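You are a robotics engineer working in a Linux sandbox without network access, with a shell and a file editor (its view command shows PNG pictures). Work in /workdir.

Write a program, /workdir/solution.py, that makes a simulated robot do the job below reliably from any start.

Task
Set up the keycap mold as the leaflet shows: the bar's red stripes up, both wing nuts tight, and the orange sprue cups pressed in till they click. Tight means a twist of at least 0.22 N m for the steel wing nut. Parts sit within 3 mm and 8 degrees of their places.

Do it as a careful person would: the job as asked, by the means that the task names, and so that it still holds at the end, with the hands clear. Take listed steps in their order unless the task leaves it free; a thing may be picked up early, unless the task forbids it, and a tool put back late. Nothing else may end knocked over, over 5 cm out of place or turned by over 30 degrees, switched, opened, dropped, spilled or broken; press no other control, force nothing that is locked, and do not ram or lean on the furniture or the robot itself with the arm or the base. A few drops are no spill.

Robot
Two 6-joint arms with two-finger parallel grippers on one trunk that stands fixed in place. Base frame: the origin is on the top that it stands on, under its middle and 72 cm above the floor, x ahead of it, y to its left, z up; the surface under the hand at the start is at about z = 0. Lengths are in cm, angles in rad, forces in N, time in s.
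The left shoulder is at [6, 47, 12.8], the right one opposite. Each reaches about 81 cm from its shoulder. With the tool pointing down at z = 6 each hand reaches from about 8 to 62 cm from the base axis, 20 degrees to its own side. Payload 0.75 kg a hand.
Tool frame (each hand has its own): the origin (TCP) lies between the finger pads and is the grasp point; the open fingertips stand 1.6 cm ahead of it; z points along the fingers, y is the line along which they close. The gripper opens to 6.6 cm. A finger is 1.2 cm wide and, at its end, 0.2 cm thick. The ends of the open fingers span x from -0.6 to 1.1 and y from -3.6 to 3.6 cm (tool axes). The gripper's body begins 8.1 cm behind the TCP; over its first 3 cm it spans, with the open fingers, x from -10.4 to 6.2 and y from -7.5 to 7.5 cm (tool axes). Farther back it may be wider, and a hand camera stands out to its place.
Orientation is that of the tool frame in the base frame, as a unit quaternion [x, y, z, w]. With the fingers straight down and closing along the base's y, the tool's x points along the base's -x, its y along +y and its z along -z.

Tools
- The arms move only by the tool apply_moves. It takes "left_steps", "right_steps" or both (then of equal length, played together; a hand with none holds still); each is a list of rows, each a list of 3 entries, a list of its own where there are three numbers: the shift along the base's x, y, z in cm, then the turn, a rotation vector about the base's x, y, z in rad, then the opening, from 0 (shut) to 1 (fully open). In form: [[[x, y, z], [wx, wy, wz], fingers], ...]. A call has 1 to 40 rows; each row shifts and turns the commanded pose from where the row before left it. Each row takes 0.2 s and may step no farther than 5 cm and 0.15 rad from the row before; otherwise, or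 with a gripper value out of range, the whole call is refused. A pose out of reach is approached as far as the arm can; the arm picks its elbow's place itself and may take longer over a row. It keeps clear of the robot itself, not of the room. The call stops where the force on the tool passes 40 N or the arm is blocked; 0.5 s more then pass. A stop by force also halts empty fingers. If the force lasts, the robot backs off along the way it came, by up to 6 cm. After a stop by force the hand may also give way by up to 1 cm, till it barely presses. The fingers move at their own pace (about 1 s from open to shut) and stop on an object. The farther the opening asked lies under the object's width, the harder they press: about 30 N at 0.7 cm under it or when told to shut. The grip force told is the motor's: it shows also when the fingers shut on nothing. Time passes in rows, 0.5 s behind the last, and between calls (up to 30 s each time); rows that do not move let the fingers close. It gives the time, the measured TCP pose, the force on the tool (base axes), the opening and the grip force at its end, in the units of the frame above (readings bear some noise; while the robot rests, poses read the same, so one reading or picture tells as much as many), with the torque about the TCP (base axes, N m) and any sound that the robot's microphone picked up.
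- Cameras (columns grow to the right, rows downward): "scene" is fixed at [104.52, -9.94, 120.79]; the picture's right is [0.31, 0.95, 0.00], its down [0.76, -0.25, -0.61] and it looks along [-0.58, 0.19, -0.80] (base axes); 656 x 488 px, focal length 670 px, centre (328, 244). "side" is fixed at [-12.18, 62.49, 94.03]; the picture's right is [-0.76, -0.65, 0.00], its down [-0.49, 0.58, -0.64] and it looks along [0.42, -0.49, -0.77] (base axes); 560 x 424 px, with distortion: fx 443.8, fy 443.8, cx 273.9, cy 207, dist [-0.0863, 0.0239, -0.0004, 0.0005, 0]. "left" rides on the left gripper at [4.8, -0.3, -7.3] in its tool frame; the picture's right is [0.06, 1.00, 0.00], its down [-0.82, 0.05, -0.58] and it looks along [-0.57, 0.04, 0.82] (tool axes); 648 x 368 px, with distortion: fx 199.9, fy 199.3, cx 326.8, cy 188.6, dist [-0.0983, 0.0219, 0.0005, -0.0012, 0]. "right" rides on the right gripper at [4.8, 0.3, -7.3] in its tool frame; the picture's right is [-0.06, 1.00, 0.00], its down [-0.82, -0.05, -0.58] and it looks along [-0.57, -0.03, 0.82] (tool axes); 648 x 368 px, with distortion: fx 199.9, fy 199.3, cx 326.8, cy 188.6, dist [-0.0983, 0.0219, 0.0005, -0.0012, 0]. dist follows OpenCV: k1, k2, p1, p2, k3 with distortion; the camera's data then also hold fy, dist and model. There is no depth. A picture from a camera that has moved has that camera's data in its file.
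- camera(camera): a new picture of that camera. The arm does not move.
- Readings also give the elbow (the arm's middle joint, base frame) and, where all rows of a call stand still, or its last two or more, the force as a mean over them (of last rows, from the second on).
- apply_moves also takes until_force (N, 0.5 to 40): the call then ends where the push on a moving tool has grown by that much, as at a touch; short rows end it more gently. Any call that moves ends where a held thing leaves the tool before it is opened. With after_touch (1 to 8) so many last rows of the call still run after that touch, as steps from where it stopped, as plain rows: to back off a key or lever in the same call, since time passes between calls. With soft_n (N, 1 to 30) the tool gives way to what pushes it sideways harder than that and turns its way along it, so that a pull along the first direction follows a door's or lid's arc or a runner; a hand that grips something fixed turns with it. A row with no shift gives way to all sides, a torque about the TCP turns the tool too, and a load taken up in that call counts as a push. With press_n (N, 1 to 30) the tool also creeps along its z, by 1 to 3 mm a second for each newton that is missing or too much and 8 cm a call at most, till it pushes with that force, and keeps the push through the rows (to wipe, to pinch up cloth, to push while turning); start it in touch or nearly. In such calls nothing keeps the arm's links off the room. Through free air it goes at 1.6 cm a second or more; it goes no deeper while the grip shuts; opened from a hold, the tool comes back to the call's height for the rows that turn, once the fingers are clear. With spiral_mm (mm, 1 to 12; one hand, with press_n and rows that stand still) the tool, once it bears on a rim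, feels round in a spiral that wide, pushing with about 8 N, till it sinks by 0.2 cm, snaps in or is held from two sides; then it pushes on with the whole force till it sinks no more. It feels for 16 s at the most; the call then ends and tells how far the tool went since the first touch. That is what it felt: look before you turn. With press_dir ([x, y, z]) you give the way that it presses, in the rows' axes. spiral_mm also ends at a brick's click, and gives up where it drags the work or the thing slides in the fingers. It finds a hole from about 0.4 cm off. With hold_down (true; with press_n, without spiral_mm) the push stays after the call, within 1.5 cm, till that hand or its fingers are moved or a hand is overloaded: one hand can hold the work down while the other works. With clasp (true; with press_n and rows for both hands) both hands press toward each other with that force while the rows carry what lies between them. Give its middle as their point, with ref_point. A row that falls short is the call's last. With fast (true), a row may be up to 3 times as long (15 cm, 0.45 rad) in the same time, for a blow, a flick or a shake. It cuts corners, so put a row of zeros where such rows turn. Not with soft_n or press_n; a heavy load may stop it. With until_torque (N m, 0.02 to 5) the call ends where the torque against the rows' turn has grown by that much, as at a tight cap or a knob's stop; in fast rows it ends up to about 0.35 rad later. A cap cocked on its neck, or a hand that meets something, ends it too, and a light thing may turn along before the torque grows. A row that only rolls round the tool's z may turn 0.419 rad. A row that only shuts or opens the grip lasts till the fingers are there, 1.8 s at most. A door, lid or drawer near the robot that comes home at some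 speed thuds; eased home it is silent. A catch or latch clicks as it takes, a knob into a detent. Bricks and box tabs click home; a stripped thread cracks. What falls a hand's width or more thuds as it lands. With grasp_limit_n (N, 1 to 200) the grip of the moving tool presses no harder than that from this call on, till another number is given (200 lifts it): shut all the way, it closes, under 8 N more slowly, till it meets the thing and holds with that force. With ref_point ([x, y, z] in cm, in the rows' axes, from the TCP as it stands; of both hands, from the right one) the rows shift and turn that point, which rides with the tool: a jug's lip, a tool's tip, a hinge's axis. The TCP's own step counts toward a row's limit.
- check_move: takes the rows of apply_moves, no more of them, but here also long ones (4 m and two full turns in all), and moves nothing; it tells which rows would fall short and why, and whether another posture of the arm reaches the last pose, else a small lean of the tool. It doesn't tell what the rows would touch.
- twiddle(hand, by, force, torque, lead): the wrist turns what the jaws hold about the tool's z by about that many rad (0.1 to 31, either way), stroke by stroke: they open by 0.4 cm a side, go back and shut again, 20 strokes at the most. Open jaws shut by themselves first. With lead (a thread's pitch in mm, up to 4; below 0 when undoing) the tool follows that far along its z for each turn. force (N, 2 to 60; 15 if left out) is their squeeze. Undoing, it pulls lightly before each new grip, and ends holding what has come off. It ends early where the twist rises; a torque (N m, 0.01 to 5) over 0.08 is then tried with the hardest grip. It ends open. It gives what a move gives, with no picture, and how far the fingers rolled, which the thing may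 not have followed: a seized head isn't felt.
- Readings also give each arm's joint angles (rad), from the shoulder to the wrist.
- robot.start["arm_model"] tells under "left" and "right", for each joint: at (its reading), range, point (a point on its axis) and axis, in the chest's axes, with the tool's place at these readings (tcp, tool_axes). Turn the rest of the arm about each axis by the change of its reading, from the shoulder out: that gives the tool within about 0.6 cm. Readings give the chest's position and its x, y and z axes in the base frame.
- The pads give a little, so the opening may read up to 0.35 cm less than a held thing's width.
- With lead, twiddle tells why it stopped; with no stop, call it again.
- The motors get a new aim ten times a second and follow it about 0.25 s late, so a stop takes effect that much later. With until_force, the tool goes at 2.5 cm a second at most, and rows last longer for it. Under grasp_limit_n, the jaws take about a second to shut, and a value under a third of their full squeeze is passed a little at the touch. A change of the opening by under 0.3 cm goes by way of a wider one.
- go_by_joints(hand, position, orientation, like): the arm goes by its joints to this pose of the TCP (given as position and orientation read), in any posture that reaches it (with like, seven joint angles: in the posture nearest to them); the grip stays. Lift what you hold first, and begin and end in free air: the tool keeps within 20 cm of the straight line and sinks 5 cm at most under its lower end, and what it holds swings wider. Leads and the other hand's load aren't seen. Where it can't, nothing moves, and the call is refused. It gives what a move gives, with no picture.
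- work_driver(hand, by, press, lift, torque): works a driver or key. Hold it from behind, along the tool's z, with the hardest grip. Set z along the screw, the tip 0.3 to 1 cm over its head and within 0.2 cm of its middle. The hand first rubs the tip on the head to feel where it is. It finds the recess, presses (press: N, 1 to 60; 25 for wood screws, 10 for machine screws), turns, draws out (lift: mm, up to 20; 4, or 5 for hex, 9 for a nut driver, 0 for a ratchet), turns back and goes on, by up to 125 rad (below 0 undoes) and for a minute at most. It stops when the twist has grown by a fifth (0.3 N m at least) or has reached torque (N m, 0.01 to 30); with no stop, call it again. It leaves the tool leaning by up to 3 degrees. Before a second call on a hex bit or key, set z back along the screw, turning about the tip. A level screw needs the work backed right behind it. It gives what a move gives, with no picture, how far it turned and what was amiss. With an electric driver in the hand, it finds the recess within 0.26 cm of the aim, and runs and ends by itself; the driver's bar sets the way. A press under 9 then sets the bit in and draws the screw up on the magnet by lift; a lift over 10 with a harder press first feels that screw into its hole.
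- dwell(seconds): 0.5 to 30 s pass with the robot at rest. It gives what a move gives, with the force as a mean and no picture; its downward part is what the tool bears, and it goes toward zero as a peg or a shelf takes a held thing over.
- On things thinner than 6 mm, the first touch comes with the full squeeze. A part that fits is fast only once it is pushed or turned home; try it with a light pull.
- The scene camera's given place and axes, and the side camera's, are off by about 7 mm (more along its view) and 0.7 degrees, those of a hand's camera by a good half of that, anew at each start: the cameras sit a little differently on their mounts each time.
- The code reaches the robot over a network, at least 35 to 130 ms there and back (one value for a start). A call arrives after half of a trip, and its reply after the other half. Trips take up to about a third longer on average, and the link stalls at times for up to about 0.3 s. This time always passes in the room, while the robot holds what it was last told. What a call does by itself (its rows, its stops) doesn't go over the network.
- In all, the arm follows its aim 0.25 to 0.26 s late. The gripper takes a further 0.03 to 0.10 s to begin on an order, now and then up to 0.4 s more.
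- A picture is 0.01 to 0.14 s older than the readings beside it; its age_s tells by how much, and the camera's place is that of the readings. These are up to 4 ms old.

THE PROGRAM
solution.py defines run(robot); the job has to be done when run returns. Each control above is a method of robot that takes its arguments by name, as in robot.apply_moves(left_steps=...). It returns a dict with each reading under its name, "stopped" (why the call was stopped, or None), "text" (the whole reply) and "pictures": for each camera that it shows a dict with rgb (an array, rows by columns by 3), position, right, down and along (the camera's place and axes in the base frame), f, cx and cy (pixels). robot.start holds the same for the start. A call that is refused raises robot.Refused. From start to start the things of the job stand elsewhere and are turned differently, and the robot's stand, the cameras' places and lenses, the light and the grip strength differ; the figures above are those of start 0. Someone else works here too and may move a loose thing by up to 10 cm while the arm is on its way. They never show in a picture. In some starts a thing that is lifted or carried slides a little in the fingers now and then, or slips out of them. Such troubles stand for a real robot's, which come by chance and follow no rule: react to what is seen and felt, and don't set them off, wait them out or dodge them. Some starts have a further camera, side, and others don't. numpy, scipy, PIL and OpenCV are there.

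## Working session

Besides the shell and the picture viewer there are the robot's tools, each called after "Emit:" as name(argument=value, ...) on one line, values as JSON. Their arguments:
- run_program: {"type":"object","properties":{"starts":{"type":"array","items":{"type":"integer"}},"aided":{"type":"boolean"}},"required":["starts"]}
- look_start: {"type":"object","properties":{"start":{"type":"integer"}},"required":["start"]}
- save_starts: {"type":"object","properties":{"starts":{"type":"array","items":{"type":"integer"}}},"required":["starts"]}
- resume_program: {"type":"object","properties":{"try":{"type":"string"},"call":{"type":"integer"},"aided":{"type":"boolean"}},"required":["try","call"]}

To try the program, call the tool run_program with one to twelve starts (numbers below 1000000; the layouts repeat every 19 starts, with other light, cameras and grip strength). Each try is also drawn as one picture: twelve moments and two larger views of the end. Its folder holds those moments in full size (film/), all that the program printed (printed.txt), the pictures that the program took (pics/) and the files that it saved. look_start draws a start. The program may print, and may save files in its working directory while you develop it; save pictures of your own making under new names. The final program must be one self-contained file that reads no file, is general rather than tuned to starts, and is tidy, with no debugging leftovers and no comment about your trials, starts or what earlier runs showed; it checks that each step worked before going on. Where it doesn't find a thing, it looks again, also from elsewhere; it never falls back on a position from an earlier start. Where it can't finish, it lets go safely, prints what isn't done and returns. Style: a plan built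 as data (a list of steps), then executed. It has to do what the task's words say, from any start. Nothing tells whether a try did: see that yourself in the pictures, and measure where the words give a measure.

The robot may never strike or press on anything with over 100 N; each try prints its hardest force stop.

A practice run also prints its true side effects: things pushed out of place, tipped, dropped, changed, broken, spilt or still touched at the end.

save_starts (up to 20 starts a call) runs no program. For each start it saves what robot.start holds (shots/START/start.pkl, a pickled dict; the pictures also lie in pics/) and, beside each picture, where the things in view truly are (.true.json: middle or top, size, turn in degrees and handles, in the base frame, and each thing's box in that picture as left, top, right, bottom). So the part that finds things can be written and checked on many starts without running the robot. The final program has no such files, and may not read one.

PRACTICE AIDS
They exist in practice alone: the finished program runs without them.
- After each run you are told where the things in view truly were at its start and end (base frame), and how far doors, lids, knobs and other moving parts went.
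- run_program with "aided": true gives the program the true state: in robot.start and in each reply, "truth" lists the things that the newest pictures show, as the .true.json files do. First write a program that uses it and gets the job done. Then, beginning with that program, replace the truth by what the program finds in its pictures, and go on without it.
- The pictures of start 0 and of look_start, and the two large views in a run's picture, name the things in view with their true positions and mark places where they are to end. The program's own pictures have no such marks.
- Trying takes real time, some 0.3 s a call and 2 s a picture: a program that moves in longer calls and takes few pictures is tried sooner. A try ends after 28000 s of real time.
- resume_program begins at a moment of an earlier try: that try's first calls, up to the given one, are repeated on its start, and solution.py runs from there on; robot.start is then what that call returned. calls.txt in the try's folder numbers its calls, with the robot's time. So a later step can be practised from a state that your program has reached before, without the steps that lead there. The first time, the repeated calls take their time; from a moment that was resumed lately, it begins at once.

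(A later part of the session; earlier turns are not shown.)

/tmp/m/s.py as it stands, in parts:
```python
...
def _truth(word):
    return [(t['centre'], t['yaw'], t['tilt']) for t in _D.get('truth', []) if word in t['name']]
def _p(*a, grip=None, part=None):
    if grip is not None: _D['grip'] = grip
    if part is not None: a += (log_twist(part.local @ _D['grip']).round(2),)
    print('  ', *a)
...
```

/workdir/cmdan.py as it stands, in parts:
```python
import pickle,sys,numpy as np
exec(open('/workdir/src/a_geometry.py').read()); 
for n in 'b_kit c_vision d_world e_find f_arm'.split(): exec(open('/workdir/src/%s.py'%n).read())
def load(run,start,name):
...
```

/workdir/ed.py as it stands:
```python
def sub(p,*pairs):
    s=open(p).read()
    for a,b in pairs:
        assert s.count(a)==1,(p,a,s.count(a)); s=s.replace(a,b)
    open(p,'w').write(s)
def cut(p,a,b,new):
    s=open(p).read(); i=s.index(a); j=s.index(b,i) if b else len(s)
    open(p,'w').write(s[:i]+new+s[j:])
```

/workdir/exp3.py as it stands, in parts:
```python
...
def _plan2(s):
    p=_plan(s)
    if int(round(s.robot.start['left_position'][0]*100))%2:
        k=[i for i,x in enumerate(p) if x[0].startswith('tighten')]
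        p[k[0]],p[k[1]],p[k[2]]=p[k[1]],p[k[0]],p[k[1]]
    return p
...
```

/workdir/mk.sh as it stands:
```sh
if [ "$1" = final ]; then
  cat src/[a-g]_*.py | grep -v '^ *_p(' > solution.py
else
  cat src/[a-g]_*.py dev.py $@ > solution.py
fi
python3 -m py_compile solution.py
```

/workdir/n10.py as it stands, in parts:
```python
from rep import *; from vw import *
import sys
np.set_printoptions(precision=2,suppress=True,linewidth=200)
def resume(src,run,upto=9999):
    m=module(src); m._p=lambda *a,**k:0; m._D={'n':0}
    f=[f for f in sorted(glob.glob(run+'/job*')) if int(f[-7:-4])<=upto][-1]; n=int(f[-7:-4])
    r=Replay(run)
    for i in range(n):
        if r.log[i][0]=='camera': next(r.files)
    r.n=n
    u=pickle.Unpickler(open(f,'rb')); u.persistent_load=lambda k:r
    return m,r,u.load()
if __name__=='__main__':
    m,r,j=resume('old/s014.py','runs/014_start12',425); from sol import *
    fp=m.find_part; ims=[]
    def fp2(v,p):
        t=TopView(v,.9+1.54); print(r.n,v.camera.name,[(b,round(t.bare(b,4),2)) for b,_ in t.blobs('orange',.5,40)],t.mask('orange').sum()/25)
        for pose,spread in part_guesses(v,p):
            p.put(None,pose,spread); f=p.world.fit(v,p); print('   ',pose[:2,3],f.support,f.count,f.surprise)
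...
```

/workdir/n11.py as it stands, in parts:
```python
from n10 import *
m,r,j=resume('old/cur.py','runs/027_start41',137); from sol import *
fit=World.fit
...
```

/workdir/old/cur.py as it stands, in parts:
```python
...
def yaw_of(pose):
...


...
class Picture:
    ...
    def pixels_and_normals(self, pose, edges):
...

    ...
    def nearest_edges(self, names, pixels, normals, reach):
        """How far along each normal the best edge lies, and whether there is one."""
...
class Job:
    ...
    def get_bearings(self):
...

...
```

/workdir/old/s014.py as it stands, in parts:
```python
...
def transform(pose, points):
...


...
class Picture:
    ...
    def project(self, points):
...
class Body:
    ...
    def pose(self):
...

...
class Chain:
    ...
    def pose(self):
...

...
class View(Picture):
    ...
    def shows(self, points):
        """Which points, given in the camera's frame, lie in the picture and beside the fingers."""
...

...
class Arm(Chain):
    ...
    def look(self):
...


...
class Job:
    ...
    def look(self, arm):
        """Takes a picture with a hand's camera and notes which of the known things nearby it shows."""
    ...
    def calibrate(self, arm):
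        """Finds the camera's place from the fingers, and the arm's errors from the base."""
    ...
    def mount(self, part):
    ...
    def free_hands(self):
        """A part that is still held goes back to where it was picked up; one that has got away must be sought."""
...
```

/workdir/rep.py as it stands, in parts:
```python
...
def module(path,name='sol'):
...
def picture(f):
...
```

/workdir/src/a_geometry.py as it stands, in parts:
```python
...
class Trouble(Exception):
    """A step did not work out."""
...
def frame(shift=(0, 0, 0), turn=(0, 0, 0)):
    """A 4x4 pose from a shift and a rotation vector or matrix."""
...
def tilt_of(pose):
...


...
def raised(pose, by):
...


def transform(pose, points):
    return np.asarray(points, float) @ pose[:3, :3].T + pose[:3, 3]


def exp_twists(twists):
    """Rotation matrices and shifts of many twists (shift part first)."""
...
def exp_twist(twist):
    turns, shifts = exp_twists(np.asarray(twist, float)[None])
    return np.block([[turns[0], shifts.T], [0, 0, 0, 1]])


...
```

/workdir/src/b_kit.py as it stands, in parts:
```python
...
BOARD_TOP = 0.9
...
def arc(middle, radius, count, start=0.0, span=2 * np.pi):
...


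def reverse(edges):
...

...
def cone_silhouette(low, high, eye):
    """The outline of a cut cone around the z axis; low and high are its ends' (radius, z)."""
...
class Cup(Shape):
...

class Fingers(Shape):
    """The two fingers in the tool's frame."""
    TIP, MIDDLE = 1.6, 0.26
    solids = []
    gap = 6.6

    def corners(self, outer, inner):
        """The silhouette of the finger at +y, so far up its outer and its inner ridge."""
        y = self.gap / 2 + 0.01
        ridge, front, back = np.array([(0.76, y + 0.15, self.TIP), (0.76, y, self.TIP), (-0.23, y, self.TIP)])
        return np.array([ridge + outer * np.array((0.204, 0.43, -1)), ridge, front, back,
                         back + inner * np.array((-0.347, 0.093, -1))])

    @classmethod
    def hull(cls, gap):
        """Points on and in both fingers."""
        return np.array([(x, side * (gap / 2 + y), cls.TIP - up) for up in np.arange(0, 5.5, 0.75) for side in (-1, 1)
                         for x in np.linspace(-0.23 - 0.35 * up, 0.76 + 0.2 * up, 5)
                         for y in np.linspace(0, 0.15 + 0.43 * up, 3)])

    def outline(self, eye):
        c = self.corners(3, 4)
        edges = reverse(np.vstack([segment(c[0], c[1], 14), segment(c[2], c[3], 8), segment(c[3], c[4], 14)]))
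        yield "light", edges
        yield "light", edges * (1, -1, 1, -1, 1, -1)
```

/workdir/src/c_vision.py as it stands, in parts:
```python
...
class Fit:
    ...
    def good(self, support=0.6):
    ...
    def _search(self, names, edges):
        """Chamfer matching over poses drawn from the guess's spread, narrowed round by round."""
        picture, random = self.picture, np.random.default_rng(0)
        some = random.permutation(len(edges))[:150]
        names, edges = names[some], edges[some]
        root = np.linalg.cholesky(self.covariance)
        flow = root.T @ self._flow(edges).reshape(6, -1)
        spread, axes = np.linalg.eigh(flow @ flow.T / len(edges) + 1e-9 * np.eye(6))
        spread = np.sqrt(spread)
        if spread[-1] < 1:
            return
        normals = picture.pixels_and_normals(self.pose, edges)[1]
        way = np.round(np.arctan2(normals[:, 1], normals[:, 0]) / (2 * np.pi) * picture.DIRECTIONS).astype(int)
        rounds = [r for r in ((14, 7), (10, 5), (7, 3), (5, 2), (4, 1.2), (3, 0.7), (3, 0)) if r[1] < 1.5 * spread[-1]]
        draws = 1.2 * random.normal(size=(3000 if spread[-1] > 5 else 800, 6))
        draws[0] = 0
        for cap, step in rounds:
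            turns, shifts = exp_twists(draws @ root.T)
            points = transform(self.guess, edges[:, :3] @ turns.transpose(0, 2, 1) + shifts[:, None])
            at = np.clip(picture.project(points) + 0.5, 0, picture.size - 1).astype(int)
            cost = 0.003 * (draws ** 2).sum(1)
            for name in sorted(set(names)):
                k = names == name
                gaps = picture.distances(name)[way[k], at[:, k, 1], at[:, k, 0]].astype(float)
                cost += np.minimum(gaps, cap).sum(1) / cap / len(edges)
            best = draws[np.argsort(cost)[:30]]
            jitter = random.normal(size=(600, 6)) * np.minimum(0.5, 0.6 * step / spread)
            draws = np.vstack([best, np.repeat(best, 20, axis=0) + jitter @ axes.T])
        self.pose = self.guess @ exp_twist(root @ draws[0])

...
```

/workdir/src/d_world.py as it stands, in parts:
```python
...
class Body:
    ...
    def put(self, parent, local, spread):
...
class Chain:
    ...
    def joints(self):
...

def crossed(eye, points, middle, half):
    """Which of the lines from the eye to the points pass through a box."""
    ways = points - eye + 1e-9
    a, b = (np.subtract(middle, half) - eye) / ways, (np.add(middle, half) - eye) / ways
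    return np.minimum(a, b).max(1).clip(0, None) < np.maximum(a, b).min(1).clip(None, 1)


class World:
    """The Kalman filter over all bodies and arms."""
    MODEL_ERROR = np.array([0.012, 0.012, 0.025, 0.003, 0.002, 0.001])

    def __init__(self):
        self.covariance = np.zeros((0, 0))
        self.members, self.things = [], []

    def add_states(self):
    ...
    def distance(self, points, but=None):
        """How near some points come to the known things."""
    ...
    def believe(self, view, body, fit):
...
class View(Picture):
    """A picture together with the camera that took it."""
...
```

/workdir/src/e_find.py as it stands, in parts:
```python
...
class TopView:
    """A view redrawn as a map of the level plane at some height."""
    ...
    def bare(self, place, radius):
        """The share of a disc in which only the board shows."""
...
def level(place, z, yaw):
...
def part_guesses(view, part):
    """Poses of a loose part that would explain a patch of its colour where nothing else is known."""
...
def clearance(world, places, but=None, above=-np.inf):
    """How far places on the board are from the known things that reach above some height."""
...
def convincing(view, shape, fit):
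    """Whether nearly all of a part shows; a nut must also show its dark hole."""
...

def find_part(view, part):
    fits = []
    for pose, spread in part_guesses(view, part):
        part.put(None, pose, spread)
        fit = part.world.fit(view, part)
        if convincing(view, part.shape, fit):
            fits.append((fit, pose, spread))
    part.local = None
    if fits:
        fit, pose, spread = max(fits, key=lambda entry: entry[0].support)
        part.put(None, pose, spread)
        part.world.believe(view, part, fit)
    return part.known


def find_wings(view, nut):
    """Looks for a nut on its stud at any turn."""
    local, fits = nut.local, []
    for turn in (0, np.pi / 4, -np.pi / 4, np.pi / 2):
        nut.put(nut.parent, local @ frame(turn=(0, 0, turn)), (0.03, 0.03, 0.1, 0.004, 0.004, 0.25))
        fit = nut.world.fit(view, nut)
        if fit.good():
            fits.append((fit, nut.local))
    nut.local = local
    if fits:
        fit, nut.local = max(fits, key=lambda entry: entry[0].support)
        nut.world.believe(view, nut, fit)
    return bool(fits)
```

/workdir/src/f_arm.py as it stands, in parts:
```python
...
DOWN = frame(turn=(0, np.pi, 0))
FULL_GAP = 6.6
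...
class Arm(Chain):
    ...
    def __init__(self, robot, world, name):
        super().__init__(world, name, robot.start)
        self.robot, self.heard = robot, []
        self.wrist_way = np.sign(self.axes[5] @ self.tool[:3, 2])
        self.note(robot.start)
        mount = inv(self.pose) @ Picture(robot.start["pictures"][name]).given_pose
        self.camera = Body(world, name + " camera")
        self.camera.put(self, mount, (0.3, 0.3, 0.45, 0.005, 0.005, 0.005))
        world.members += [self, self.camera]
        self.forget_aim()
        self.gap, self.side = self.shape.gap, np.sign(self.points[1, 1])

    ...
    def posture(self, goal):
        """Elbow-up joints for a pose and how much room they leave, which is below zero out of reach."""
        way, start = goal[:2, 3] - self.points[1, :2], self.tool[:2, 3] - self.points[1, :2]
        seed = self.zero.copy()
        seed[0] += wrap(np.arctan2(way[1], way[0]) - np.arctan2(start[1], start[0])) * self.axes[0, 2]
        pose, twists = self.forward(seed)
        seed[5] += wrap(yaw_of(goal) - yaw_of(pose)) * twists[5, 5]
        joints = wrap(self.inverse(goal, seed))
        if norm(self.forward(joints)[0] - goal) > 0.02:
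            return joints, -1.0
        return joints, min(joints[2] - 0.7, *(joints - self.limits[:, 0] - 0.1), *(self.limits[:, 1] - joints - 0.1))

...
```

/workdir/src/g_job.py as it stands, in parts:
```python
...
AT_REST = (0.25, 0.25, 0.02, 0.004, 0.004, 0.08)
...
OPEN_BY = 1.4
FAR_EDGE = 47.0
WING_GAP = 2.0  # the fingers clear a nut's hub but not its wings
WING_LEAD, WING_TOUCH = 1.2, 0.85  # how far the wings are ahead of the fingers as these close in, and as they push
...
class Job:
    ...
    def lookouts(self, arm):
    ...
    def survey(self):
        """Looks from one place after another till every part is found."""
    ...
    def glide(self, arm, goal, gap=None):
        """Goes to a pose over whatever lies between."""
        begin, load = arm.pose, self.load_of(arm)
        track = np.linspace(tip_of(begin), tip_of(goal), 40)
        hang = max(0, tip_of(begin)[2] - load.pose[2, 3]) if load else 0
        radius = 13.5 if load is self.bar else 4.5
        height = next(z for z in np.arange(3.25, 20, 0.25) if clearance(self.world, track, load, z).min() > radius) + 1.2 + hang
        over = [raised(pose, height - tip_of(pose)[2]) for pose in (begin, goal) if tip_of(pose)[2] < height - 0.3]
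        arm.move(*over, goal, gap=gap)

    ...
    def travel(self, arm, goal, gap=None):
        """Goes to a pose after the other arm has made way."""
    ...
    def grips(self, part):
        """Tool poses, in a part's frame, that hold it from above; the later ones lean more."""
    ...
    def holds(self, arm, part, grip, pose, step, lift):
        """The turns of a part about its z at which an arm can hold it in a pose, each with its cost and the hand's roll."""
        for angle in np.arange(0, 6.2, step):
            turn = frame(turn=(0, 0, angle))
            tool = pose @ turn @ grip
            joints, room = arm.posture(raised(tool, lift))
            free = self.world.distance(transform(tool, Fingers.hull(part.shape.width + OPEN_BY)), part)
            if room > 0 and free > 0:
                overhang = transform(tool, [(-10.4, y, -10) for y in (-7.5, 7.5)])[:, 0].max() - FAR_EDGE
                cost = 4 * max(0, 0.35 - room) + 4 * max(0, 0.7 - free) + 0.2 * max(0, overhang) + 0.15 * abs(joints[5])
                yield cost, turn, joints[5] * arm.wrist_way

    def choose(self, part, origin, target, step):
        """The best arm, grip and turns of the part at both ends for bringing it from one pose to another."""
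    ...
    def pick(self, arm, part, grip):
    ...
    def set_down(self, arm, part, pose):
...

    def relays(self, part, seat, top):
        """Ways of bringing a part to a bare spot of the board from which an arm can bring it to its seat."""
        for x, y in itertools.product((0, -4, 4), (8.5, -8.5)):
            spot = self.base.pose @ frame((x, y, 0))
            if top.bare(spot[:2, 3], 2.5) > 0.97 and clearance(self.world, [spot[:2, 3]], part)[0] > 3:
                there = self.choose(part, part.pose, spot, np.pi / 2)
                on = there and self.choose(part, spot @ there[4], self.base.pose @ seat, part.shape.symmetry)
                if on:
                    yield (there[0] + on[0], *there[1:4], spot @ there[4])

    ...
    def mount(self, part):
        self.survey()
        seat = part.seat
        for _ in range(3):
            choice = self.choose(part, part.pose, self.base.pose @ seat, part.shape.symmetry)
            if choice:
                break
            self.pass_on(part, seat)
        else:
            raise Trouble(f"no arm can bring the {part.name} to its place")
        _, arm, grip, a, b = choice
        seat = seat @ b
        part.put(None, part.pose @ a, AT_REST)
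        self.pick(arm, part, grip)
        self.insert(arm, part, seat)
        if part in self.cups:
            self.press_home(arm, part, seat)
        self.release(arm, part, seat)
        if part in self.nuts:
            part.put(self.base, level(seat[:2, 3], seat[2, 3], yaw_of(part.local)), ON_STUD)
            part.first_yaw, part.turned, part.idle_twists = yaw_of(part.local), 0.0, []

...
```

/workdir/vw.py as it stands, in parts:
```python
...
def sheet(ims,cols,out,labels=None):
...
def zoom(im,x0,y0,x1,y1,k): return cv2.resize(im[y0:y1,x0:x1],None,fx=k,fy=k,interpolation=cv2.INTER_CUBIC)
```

```bash
cd /workdir; python3 - <<'E'
from ed import *
sub('src/f_arm.py',("self.gap, self.side = self.shape.gap, np.sign","self.gap, self.side = FULL_GAP, np.sign"))
import json,glob
for t in json.load(open(glob.glob('shots/0/pics/*scene.true.json')[0])):
    if any(w in t['name'] for w in ('bar','board','tray','leaf','base','cup')): print(t)
E
cat vw.py; cat pv.py; ls runs/030_start42/pics | head -12
```

```text
import cv2,numpy as np,pickle
def sheet(ims,cols,out,labels=None):
    ims=[np.ascontiguousarray(i) for i in ims]
    H=max(i.shape[0] for i in ims);W=max(i.shape[1] for i in ims)
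    ims=[cv2.copyMakeBorder(i,0,H-i.shape[0],0,W-i.shape[1],cv2.BORDER_CONSTANT) for i in ims]
    if labels:
        for i,l in zip(ims,labels):
            cv2.putText(i,str(l),(4,16),0,0.55,(0,0,0),3);cv2.putText(i,str(l),(4,16),0,0.55,(255,255,0),1)
    while len(ims)%cols: ims.append(ims[0]*0)
    cv2.imwrite(out,np.vstack([np.hstack(ims[i*cols:i*cols+cols]) for i in range(len(ims)//cols)])[:,:,::-1])
def zoom(im,x0,y0,x1,y1,k): return cv2.resize(im[y0:y1,x0:x1],None,fx=k,fy=k,interpolation=cv2.INTER_CUBIC)
import sys,glob,cv2
from vw import *
run=sys.argv[1]; ns=[int(a) for a in sys.argv[2:]]
calls=[int(l.split()[0]) for l in open(run+'/calls.txt') if 'camera' in l]
files=[f for f in sorted(glob.glob(run+'/pics/*.png'),key=lambda f:int(f.split('/')[-1].split('_')[0])) if '/000_' not in f]
fs=[files[calls.index(n)] for n in ns]
sheet([zoom(cv2.imread(f)[:,:,::-1],120,20,540,280,1.0) for f in fs],3,'v/a.png',ns)
000_left.json
000_left.png
000_right.json
000_right.png
000_scene.json
000_scene.png
000_side.json
000_side.png
002_left.json
002_left.png
005_right.json
005_right.pngTraceback (most recent call last):
  File "<stdin>", line 5, in <module>
  File "<stdin>", line 5, in <genexpr>
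TypeError: string indices must be integers, not 'str'
```

View /workdir/start0/pics/000_scene.png

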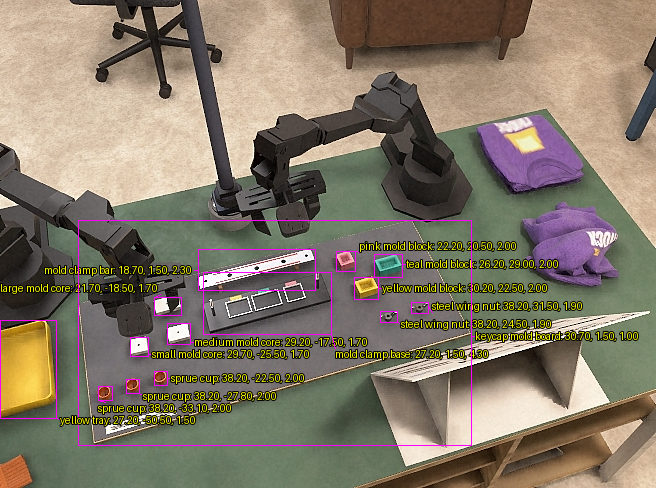

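```bash
cd /workdir; grep -n "FULL_GAP, np.sign" src/f_arm.py; python3 - <<'E'
import json,glob,pickle,cv2
from vw import *
d=json.load(open(glob.glob('shots/0/pics/*scene.true.json')[0]))
for t in (d if isinstance(d,list) else [v for v in d.values() if isinstance(v,list)][0]):
    if any(w in t['name'] for w in ('bar','board','tray','leaf','base')): print(t)
s=pickle.load(open('shots/0/start.pkl','rb'))
print(s['arm_model']['right'])
a=cv2.imread('runs/030_start42/pics/002_left.png')[:,:,::-1]; b=cv2.imread('runs/030_start42/pics/000_side.png')[:,:,::-1]
fs=sorted(glob.glob('runs/030_start42/pics/1[34]*.png'))
sheet([a[:300]]+[cv2.imread(f)[:300,:,::-1] for f in fs[:3]],2,'v/a.png')
E
```

```text
30:        self.gap, self.side = FULL_GAP, np.sign(self.points[1, 1])
{'name': 'mold clamp bar', 'centre': [18.7, 1.5, 2.3], 'size': [25.2, 3.0, 0.8], 'yaw': -90.0, 'tilt': 0, 'foot_top_z': [1.9, 2.7], 'box': [198, 249, 315, 290]}
{'name': 'mold clamp base', 'centre': [27.2, 1.5, 4.3], 'size': [26.0, 7.2, 6.8], 'yaw': -90.0, 'tilt': 0, 'foot_top_z': [0.9, 7.7], 'box': [203, 272, 331, 334]}
{'name': 'keycap mold board', 'centre': [30.7, 1.5, 1.0], 'size': [76.0, 32.0, 1.9], 'yaw': -90.0, 'tilt': 0, 'foot_top_z': [0.0, 1.9], 'box': [78, 220, 471, 445]}
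{'name': 'yellow tray', 'centre': [27.2, -50.5, 1.5], 'size': [16.0, 18.0, 3.0], 'yaw': -90.0, 'tilt': 0, 'foot_top_z': [0.0, 3.0], 'box': [0, 320, 56, 418]}
{'at': [0.71524, 0.15429, 0.0, 1.39906, 0.00017, 1.60919, 0.7107], 'range': [[-3.05433, 3.05433], [-1.81514, 1.22173], [0.0, 0.0], [0.03491, 3.10669], [-3.05433, 3.05433], [-1.8326, 2.19911], [-3.05433, 3.05433]], 'point': [[6.0, -47.0, -4.8], [6.0, -47.0, 0.0], [6.0, -47.0, 0.0], [13.92, -40.12, 28.73], [29.02, -27.0, 29.08], [36.57, -20.45, 29.25], [36.4, -20.59, 18.78]], 'axis': [[0.0, 0.0, 1.0], [-0.6558, 0.7549, 0.0], [0.0, 0.0, 0.0], [-0.6558, 0.7549, 0.0], [0.7548, 0.6557, 0.0174], [-0.6558, 0.7549, 0.0002], [-0.0161, -0.0137, -0.9998]], 'slides': [False, False, False, False, False, False, False], 'tcp': [36.25, -20.72, 9.28], 'tool_axes': [[-0.9999, -0.0036, 0.0153], [-0.0038, 0.9999, -0.0136], [-0.0153, -0.0137, -0.9998]]}
```

View /workdir/v/a.png

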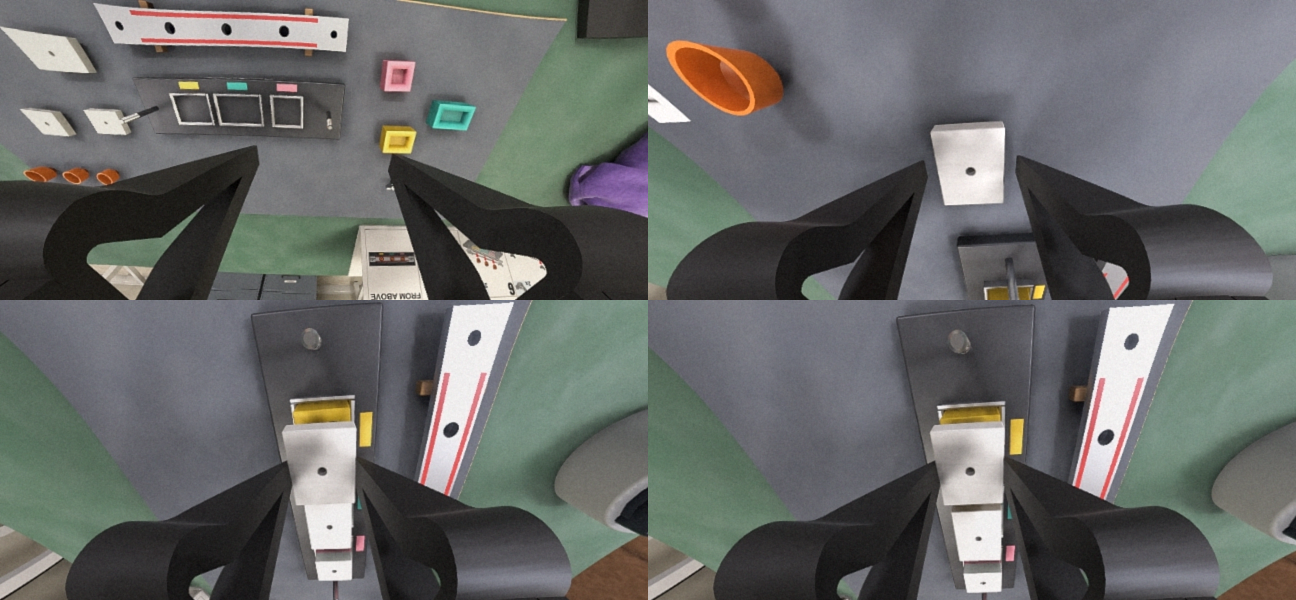

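```bash
cd /workdir; cat > n13.py <<'E'
from n10 import *
from numpy.linalg import inv
m,r,j=resume('old/s014.py','runs/014_start12',425)
out=[]; look=m.Job.look
def l2(s,arm):
    v=look(s,arm)
    p=m.transform(inv(v.camera.pose),[(29.6,-22.7,2.0)])
    if v.shows(p)[0]:
        x,y=v.project(p)[0].astype(int); print(r.n,arm.name,x,y,np.linalg.norm(p).round(1),r.file)
        im=cv2.copyMakeBorder(np.clip(v.rgb,0,255).astype('uint8'),40,40,40,40,0)
        out.append(zoom(im,x+8,y+8,x+72,y+72,4))
    return v
m.Job.look=l2
try: j.mount(j.cups[1])
except Exception as e: print(repr(e))
try: j.free_hands(); j.calibrate(min(j.arms, key=lambda arm: arm.side * arm.pose[1, 3])); j.mount(j.cups[1])
except Exception as e: print(repr(e))
sheet(out[:8],4,'v/a.png')
E
python3 n13.py
```

```text
Trouble('the sprue cup 2 is not where it was')
425 left 68 118 44.2 runs/014_start12/pics/471_left.png
427 right 252 134 30.0 runs/014_start12/pics/473_right.png
431 right 361 50 22.4 runs/014_start12/pics/478_right.png
435 right 364 167 26.3 runs/014_start12/pics/482_right.png
440 right 184 45 27.3 runs/014_start12/pics/487_right.png
443 left 121 162 38.6 runs/014_start12/pics/490_left.png
455 right 463 118 31.7 runs/014_start12/pics/503_right.png
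Trouble('not found: sprue cup 2')
```

View /workdir/v/a.png

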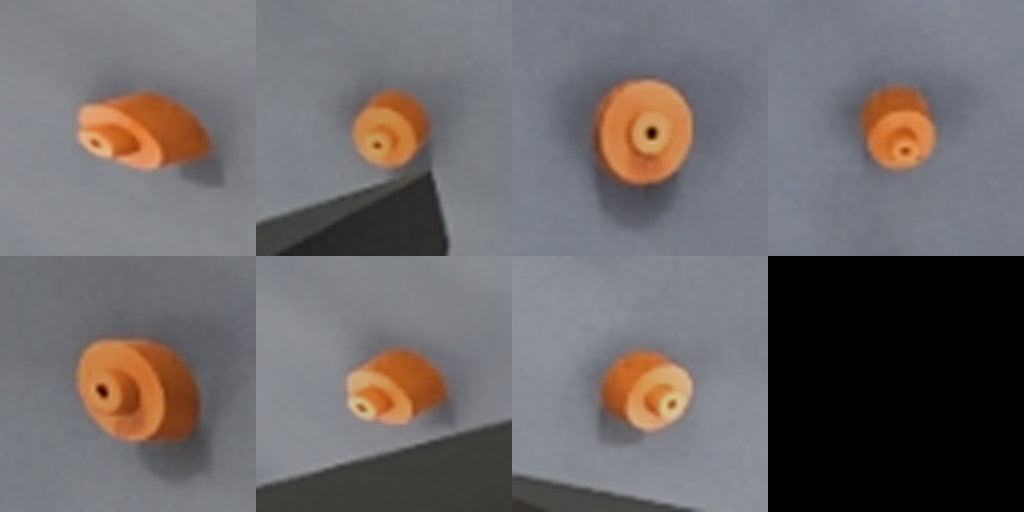

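```bash
cd /workdir; cat src/[a-g]_*.py > old/s030b.py; cp -r src old/src030b; python3 - <<'E'
from ed import *
sub('src/a_geometry.py',('''def transform(pose, points):''','''def turns(step):
    """Turns about z, once round."""
    return [frame(turn=(0, 0, angle)) for angle in np.arange(0, 2 * np.pi - 0.01, step)]


def transform(pose, points):'''),
('''    turns, shifts = exp_twists(np.asarray(twist, float)[None])
    return np.block([[turns[0], shifts.T], [0, 0, 0, 1]])''','''    rotations, shifts = exp_twists(np.asarray(twist, float)[None])
    return np.block([[rotations[0], shifts.T], [0, 0, 0, 1]])'''))
s=open('src/a_geometry.py').read()
w=open('src/d_world.py').read()
i=w.index('def crossed'); j=w.index('class World')
open('src/a_geometry.py','w').write(s+w[i:j]); open('src/d_world.py','w').write(w[:i]+w[j:])
sub('src/c_vision.py',("turns, shifts = exp_twists(draws","rotations, shifts = exp_twists(draws"),("@ turns.transpose","@ rotations.transpose"))
sub('src/b_kit.py',('''class Fingers(Shape):''','''class ToppledCup(Cup):
    """A cup that lies on its side or stands on its rim. Its frame stays level."""
    grip_depth, found = 1.4, 0.9
    solids = [((0, 0, 1.1), (1.1, 1.1, 1.1))]

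    def __init__(self, tilt, period):
        self.lie, self.period = self.tipped(tilt), period

    @staticmethod
    def tipped(angle):
        """A turn about the cup's middle, toward its x."""
        return frame((0, 0, Cup.height / 2), (0, angle, 0)) @ frame((0, 0, -Cup.height / 2))

    def outline(self, eye):
        eye = transform(inv(self.lie), eye)
        (_, bowl), opening = super().outline(eye)
        stem = cone_silhouette((0.5, 0), (0.5, self.entry), eye)[::2]
        parts = [("orange", edges[~crossed(eye, 2 * edges[:, :3] - eye, *other)])
                 for edges, other in zip((stem, bowl), Cup.solids)]
        if eye[2] - self.height > 0.3 * norm(eye):
            parts.append(opening)
        if -eye[2] > 0.5 * norm(eye):
            parts.append(("light", reverse(arc((0, 0, 0), 0.17, 12))))
        for name, edges in parts:
            yield name, np.c_[transform(self.lie, edges[:, :3]), edges[:, 3:] @ self.lie[:3, :3].T]


CUP_SHAPES = [Cup(), ToppledCup(1.5, 2 * np.pi), ToppledCup(np.pi, Cup.period)]


class Fingers(Shape):'''),
('''    TIP, MIDDLE = 1.6, 0.26
''','''    TIP, MIDDLE = 1.6, 0.26
    PALM = np.mgrid[-10.4:6.2:12j, -7.5:7.5:11j, -11:-7.5:3j].reshape(3, -1).T  # points in the gripper's body
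'''))
cut('src/e_find.py','def find_part(','def find_wings','''def find_part(view, part):
    """Looks for a loose part anywhere in a view; a cup may have toppled."""
    fits = []
    for shape in CUP_SHAPES if part.shape in CUP_SHAPES else [part.shape]:
        part.shape = shape
        for pose, spread in part_guesses(view, part):
            part.put(None, pose, spread)
            fit = part.world.fit(view, part)
            if convincing(view, shape, fit):
                fits.append((fit, shape, pose, spread))
        if fits and not isinstance(shape, ToppledCup):
            break
    part.local = None
    if fits:
        fit, part.shape, pose, spread = max(fits, key=lambda entry: entry[0].support)
        part.put(None, pose, spread)
        part.world.believe(view, part, fit)


''')
sub('src/f_arm.py',('''        return joints, min(joints[2] - 0.7, *(joints - self.limits[:, 0] - 0.1), *(self.limits[:, 1] - joints - 0.1))''',
'''        to_limits = min(*(joints - self.limits[:, 0]), *(self.limits[:, 1] - joints))
        return joints, min(to_limits - 0.1, joints[2] - 0.7, joints[4] - 0.3)'''))
sub('src/g_job.py',
('''        radius = 13.5 if load is self.bar else 4.5
        height = next(z for z in np.arange(3.25, 20, 0.25) if clearance(self.world, track, load, z).min() > radius) + 1.2 + hang
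''','''        leaning = max(tilt_of(begin @ DOWN), tilt_of(goal @ DOWN)) > 0.4
        radius = 18 if leaning else 13.5 if load is self.bar else 4.5
        tops = next(z for z in np.arange(3.25, 99, 0.25) if clearance(self.world, track, load, z).min() > radius)
        height = tops + 1.2 + hang
'''),
('''        for angle in np.arange(0, 6.2, step):
            turn = frame(turn=(0, 0, angle))
''','''        for turn in turns(step):
'''),
('''WING_GAP = ''','''LEAN, TIP_BACK = 0.6, 1.42  # how far the hand leans to take a toppled cup, and how far it then swings back
WING_GAP = '''))
cut('src/g_job.py','    def relays(','        _, arm, grip, a, b = choice','''    def relays(self, part, spots):
        """Ways of bringing a part to a spot from which an arm can bring it to its seat."""
        for spot in spots:
            there = self.choose(part, part.pose, spot, np.pi / 2)
            on = there and self.choose(part, spot @ there[4], self.base.pose @ part.seat, part.shape.symmetry)
            if on:
                yield (there[0] + on[0], *there[1:4], spot @ there[4])

    def room(self, arm, cup, *tools):
        """How much room joints, fingers and palm have in some poses at a cup; below zero they have none."""
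        rooms = [0.5]
        for tool in tools:
            rooms.append(0.2 * self.world.distance(transform(tool, Fingers.PALM), cup) - 0.25)
            rooms.append(self.world.distance(transform(tool, Fingers.hull(Cup.width + OPEN_BY)), cup))
            if min(rooms) > 0:
                rooms += [arm.posture(raised(tool, lift))[1] for lift in (0, 8)]
        return min(rooms)

    def tippings(self, cup, spots):
        """Ways of tipping a toppled cup back onto a spot, or else of laying it there so that the hand can lean."""
        tipped, straight = cup.shape.tipped, next(self.grips(cup))
        leaning = tipped(LEAN) @ straight
        sites = [spot @ turn for spot in spots for turn in turns(np.pi / 4)]
        for grip, angle in [(leaning, TIP_BACK)] + [(turn @ straight, 0) for turn in turns(np.pi)]:
            swing = raised(tipped(-angle), 0.1 * angle)
            for arm in self.arms:
                starts = [(self.room(arm, cup, cup.pose @ turn @ grip), turn) for turn in turns(cup.shape.period)]
                here, turn = max(starts, key=lambda start: start[0])
                for site in sites if here > 0 else ():
                    there = self.room(arm, cup, site @ swing @ grip, site @ leaning)
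                    if there > 0:
                        yield -angle - here - there, arm, grip, turn, site @ swing

    def pass_on(self, part, ways, places):
        """Sets a part down on a bare one of some places in the base's frame, in the cheapest of some ways."""
        arm = min(self.arms, key=lambda arm: norm(arm.points[1] - part.pose[:3, 3]))
        spots = [self.base.pose @ frame((x, y, 0)) for x, y in places]
        for lookout in sorted(self.lookouts(arm), key=lambda pose: norm((pose - np.mean(spots, 0))[:2, 3]))[:3]:
            self.travel(arm, lookout, FULL_GAP)
            top = TopView(self.look(arm), BOARD_TOP)
            options = list(ways(part, [spot for spot in spots if top.bare(spot[:2, 3], 2.5) > 0.97
                                       and clearance(self.world, [spot[:2, 3]], part)[0] > 3]))
            if options:
                _, arm, grip, turn, spot = min(options, key=lambda option: option[0])
                _p('spot', len(options), round(_, 2), spot[:2, 3], arm.posture(part.pose @ turn @ grip), arm.posture(spot @ grip))
                part.put(None, part.pose @ turn, AT_REST)
                self.pick(arm, part, grip)
                return self.set_down(arm, part, spot)
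        raise Trouble(f"no arm can bring the {part.name} to its place")

    def mount(self, part):
        """Brings a part into its seat; if need be, it is first stood up or set down within reach."""
        seat = part.seat
        for _ in range(6):
            self.survey()
            if isinstance(part.shape, ToppledCup):
                side = np.sign((inv(self.base.pose) @ part.pose)[0, 3])
                self.pass_on(part, self.tippings, itertools.product(side * np.array((20, 25, 30)), (-3, 2, 7)))
                part.local = None
            elif choice := self.choose(part, part.pose, self.base.pose @ seat, part.shape.symmetry):
                break
            else:
                self.pass_on(part, self.relays, itertools.product((0, -4, 4), (8.5, -8.5)))
        else:
            raise Trouble(f"no arm can bring the {part.name} to its place")
''')
E
cat src/[a-g]_*.py > old/cur.py; python3 --version; cat ed.py; cat > n14.py <<'E'
from n10 import *
from numpy.linalg import inv
import time,copy
m,r,j=resume('old/s014.py','runs/014_start12',425)
out=[]; look=m.Job.look
class P(pickle.Pickler):
    def persistent_id(s,o): return 'robot' if isinstance(o,Replay) else None
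def l2(s,arm):
    v=look(s,arm); b=io.BytesIO(); P(b).dump(s); out.append((r.file,arm.name,b.getvalue())); return v
m.Job.look=l2
try: j.mount(j.cups[1])
except Exception as e: print(repr(e))
try: j.free_hands(); j.calibrate(min(j.arms, key=lambda arm: arm.side * arm.pose[1, 3])); j.mount(j.cups[1])
except Exception as e: print(repr(e))
m=module('old/cur.py'); m._p=print
for f,name,b in out:
    u=pickle.Unpickler(io.BytesIO(b)); u.persistent_load=lambda k:None; j=u.load()
    arm=j.arms[name=='right']; v=m.View(picture(f),arm.camera); p=j.cups[1]
    for c in j.cups:
        if not c.parent: c.local=None
    res={}
    for k,sh in enumerate(m.CUP_SHAPES):
        p.shape=sh
        for pose,spread in m.part_guesses(v,p):
            p.put(None,pose,spread); ft=j.world.fit(v,p); key=tuple(pose[:2,3].round().astype(int).tolist())
            res.setdefault(key,[0,0,0])[k]=max(res.get(key,[0]*3)[k],round(float(ft.support*ft.good(0)),2))
    if res: print(f[-14:],res)
u=pickle.Unpickler(io.BytesIO(out[3][2])); u.persistent_load=lambda k:None; j=u.load(); p=j.cups[1]
import itertools
for sh,yaw in ((2,0),(1,0),(1,1.5),(1,3),(1,-1.5)):
    p.shape=m.CUP_SHAPES[sh]; p.put(None,m.level((29.6,-22.7),.9,yaw),m.AT_REST)
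    side=np.sign((inv(j.base.pose)@p.pose)[0,3]); t=time.time()
    o=list(j.tippings(p,[j.base.pose@m.frame((x*side,y,0)) for x in (20,25,30) for y in (-3,2,7)]))
    c,arm,grip,turn,spot=min(o,key=lambda o:o[0]); print(len(o),round(c,2),arm.name,spot[:3,3],arm.posture(p.pose@turn@grip),arm.posture(spot@grip),round(time.time()-t))
E
python3 n14.py
```

```text
Python 3.13.15
def sub(p,*pairs):
    s=open(p).read()
    for a,b in pairs:
        assert s.count(a)==1,(p,a,s.count(a)); s=s.replace(a,b)
    open(p,'w').write(s)
def cut(p,a,b,new):
    s=open(p).read(); i=s.index(a); j=s.index(b,i) if b else len(s)
    open(p,'w').write(s[:i]+new+s[j:])
Trouble('the sprue cup 2 is not where it was')
Trouble('not found: sprue cup 2')
/467_right.png {(38, -33): [0.97, 0.48, 0.44]}
s/471_left.png {(29, -22): [0.61, 0.79, 0.77]}
/473_right.png {(29, -22): [0.69, 0.81, 0.78]}
/478_right.png {(30, -23): [0.51, 0.43, 0.78], (38, -33): [1.0, 0.78, 0.7]}
/482_right.png {(29, -23): [0.7, 0.72, 0.77], (38, -33): [1.0, 0.79, 0.81]}
/487_right.png {(30, -22): [0.65, 0.65, 0.77], (38, -33): [1.0, 0.77, 0.6]}
s/490_left.png {(29, -21): [0.74, 0.93, 1.0]}
/499_right.png {(39, -32): [1.0, 0.46, 0.76]}
/503_right.png {(30, -23): [0.7, 0.7, 0.74], (38, -33): [1.0, 0.84, 0.75]}
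107 -2.26 right [ 19.51 -22.67   1.98] (array([0.6 , 0.47, 1.72, 0.32, 1.47, 0.48]), np.float64(0.6275064569826766)) (array([ 0.47,  0.17,  2.36,  0.88,  1.13, -2.49]), np.float64(0.4616887931366286)) 2
107 -2.26 right [ 19.51 -22.67   1.98] (array([0.6 , 0.47, 1.72, 0.32, 1.47, 0.48]), np.float64(0.6275064569826766)) (array([ 0.47,  0.17,  2.36,  0.88,  1.13, -2.49]), np.float64(0.4616887931366286)) 2
79 -1.0 right [ 20.27 -23.44   0.9 ] (array([0.79, 0.14, 2.1 , 0.  , 0.91, 2.44]), np.float64(0.5193051050947158)) (array([ 1.02, -0.04,  2.33, -0.  ,  0.85,  1.81]), np.float64(0.5515443892771861)) 1
107 -2.34 right [ 19.51 -22.67   1.98] (array([ 1.15,  0.1 ,  2.33, -0.91,  0.76, -1.15]), np.float64(0.460756078772765)) (array([ 0.47,  0.17,  2.36,  0.88,  1.13, -2.49]), np.float64(0.4616887931366286)) 2
79 -1.0 right [ 20.27 -23.44   0.9 ] (array([0.79, 0.14, 2.09, 0.  , 0.91, 2.29]), np.float64(0.608561043391078)) (array([ 1.04, -0.03,  2.32, -0.  ,  0.85, -1.31]), np.float64(0.552906502897897)) 1
```

```bash
cd /workdir; sed -i '/^m=module(.old.cur.py/,$d' n14.py; echo "pickle.dump(out,open('/tmp/inv.pkl','wb'))" >> n14.py; python3 n14.py; cat > n15.py <<'E'
from n10 import *
from numpy.linalg import inv
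m=module('old/cur.py'); m._p=print; ims=[]
def show(v,ft,body,k=5):
    names,e=v.edges(body,ft.pose); px,nr=v.pixels_and_normals(ft.pose,e); off,fd=v.nearest_edges(names,px,nr,2); ok=fd&(abs(off-.2)<.9)
    x,y=px.mean(0).astype(int); R=160//k
    im=zoom(cv2.copyMakeBorder(np.clip(v.rgb,0,255).astype('uint8'),R,R,R,R,0),x,y,x+2*R,y+2*R,k)
    for p,o in zip(px,ok): cv2.circle(im,tuple(((p-(x-R,y-R)+.5)*k).astype(int).tolist()),2,(0,255,0) if o else (0,0,255),-1)
    return im
if __name__=='__main__':
  for f,name,b in pickle.load(open('/tmp/inv.pkl','rb')):
    u=pickle.Unpickler(io.BytesIO(b)); u.persistent_load=lambda k:None; j=u.load()
    arm=j.arms[name=='right']; v=m.View(picture(f),arm.camera); p=j.cups[1]; p.shape=m.CUP_SHAPES[2]
    for pose,spread in m.part_guesses(v,p):
        p.put(None,pose,spread); ft=j.world.fit(v,p); ims.append(show(v,ft,p)); print(ft.support,ft.count,ft.surprise,(v.camera.pose@ft.pose)[:3,3])
  sheet(ims,4,'v/a.png')
E
python3 n15.py
```

```text
Trouble('the sprue cup 2 is not where it was')
Trouble('not found: sprue cup 2')
0.7719298245614035 57 1.916701850314871 [ 29.7  -22.68   0.91]
0.7777777777777778 54 0.9062814941777546 [ 29.73 -22.75   0.91]
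0.7777777777777778 54 0.48376216699638036 [ 29.6  -22.63   0.9 ]
0.7692307692307693 52 0.8848065576067226 [ 29.66 -22.66   0.9 ]
0.7692307692307693 52 0.9424404351266336 [ 29.72 -22.81   0.91]
1.0 22 2.5780475764313304 [ 29.68 -22.64   0.92]
0.7446808510638298 47 1.44863484522809 [ 29.86 -22.34   1.  ]
```

View /workdir/v/a.png

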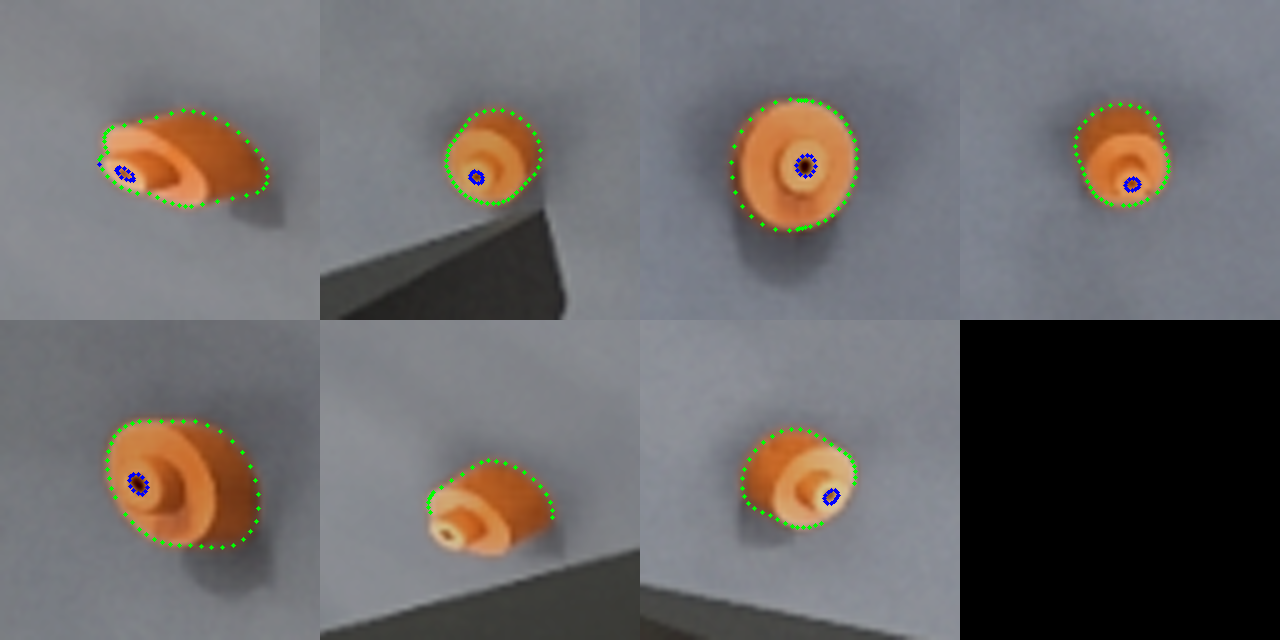

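```bash
cd /workdir; python3 - <<'E'
from ed import *
sub('src/b_kit.py',('("light", reverse(arc((0, 0, 0), 0.17, 12)))','("light", arc((0, 0, 0), 0.17, 12))'))
E
cat src/[a-g]_*.py > old/cur.py; python3 n15.py; grep STEP runs/030_start47/printed.txt | tail -5; cat > exp4.py <<'E'
_PAD=3000
def _topple(j, cup, where, yaw):
    """practice only: lays an upright or lying cup down a quarter turn further"""
    arm=j.arms[1]; was=cup.shape
    if not isinstance(was,ToppledCup): cup.shape=ToppledCup(0,np.pi/4)
    T=ToppledCup.tipped; best=None
    for flip,a in ((np.pi,-LEAN),(0,LEAN-TIP_BACK)):
        grip=T(a)@frame(turn=(0,0,flip))@next(j.grips(cup))
        here,turn=max([(j.room(arm,cup,cup.pose@t@grip),t) for t in turns(cup.shape.period)],key=lambda s:s[0])
        for dy in np.arange(0,6.2,0.4):
            end=level(where,BOARD_TOP+0.14,yaw+dy)@T(TIP_BACK)
            if not best and here>0 and j.room(arm,cup,end@grip)>0.05: best=grip,turn,end
    grip,turn,end=best
    cup.put(None,cup.pose@turn,AT_REST); j.pick(arm,cup,grip); j.set_down(arm,cup,end)
    cup.shape=CUP_SHAPES[0]; cup.local=None
_sv=Job.survey
def _sv2(j):
    _sv(j); print('SURVEY',[(CUP_SHAPES.index(c.shape),c.pose[:2,3].round(1),round(np.degrees(yaw_of(c.pose)))) for c in j.cups if not c.parent],_truth('cup'))
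Job.survey=_sv2
def _run(robot):
    j=Job(robot); j.get_bearings(); rng=np.random.default_rng(int(robot.start['left_position'][0]*100))
    for n,cup in enumerate(sorted(j.cups,key=lambda c:-c.pose[1,3])[:2]):
      try:
        j.survey(); _topple(j,cup,(12+25+rng.uniform(-1,1),-12-10*n),rng.uniform(0,6.3)); j.survey()
        if n==0: _topple(j,cup,(37,-15),rng.uniform(0,6.3))
        for k in range(5):
            j.survey()
            if not isinstance(cup.shape,ToppledCup): print('UPRIGHT'); break
            j.pass_on(cup,j.tippings,itertools.product((15,20,25,30),(-3,2,7,10))); cup.local=None
      except Exception: print(_tb.format_exc()); j.free_hands()
E
sh mk.sh exp4.py
```

```text
0.9824561403508771 57 1.919384222107652 [ 29.7  -22.68   0.91]
1.0 54 0.9768011545267437 [ 29.72 -22.75   0.9 ]
1.0 54 0.4017680146666264 [ 29.6  -22.64   0.9 ]
1.0 54 0.8268286717614999 [ 29.65 -22.67   0.9 ]
1.0 52 0.9582741378366841 [ 29.71 -22.81   0.91]
1.0 22 2.5591898540929092 [ 29.66 -22.63   0.92]
1.0 48 1.4155978597905052 [ 29.85 -22.35   0.99]
== STEP tighten the wing nut 2 call 560
== STEP put in the sprue cup 3 call 580
== STEP put in the sprue cup 2 call 607
== STEP put in the sprue cup 1 call 633
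== STEP bring the hands clear call 660
```

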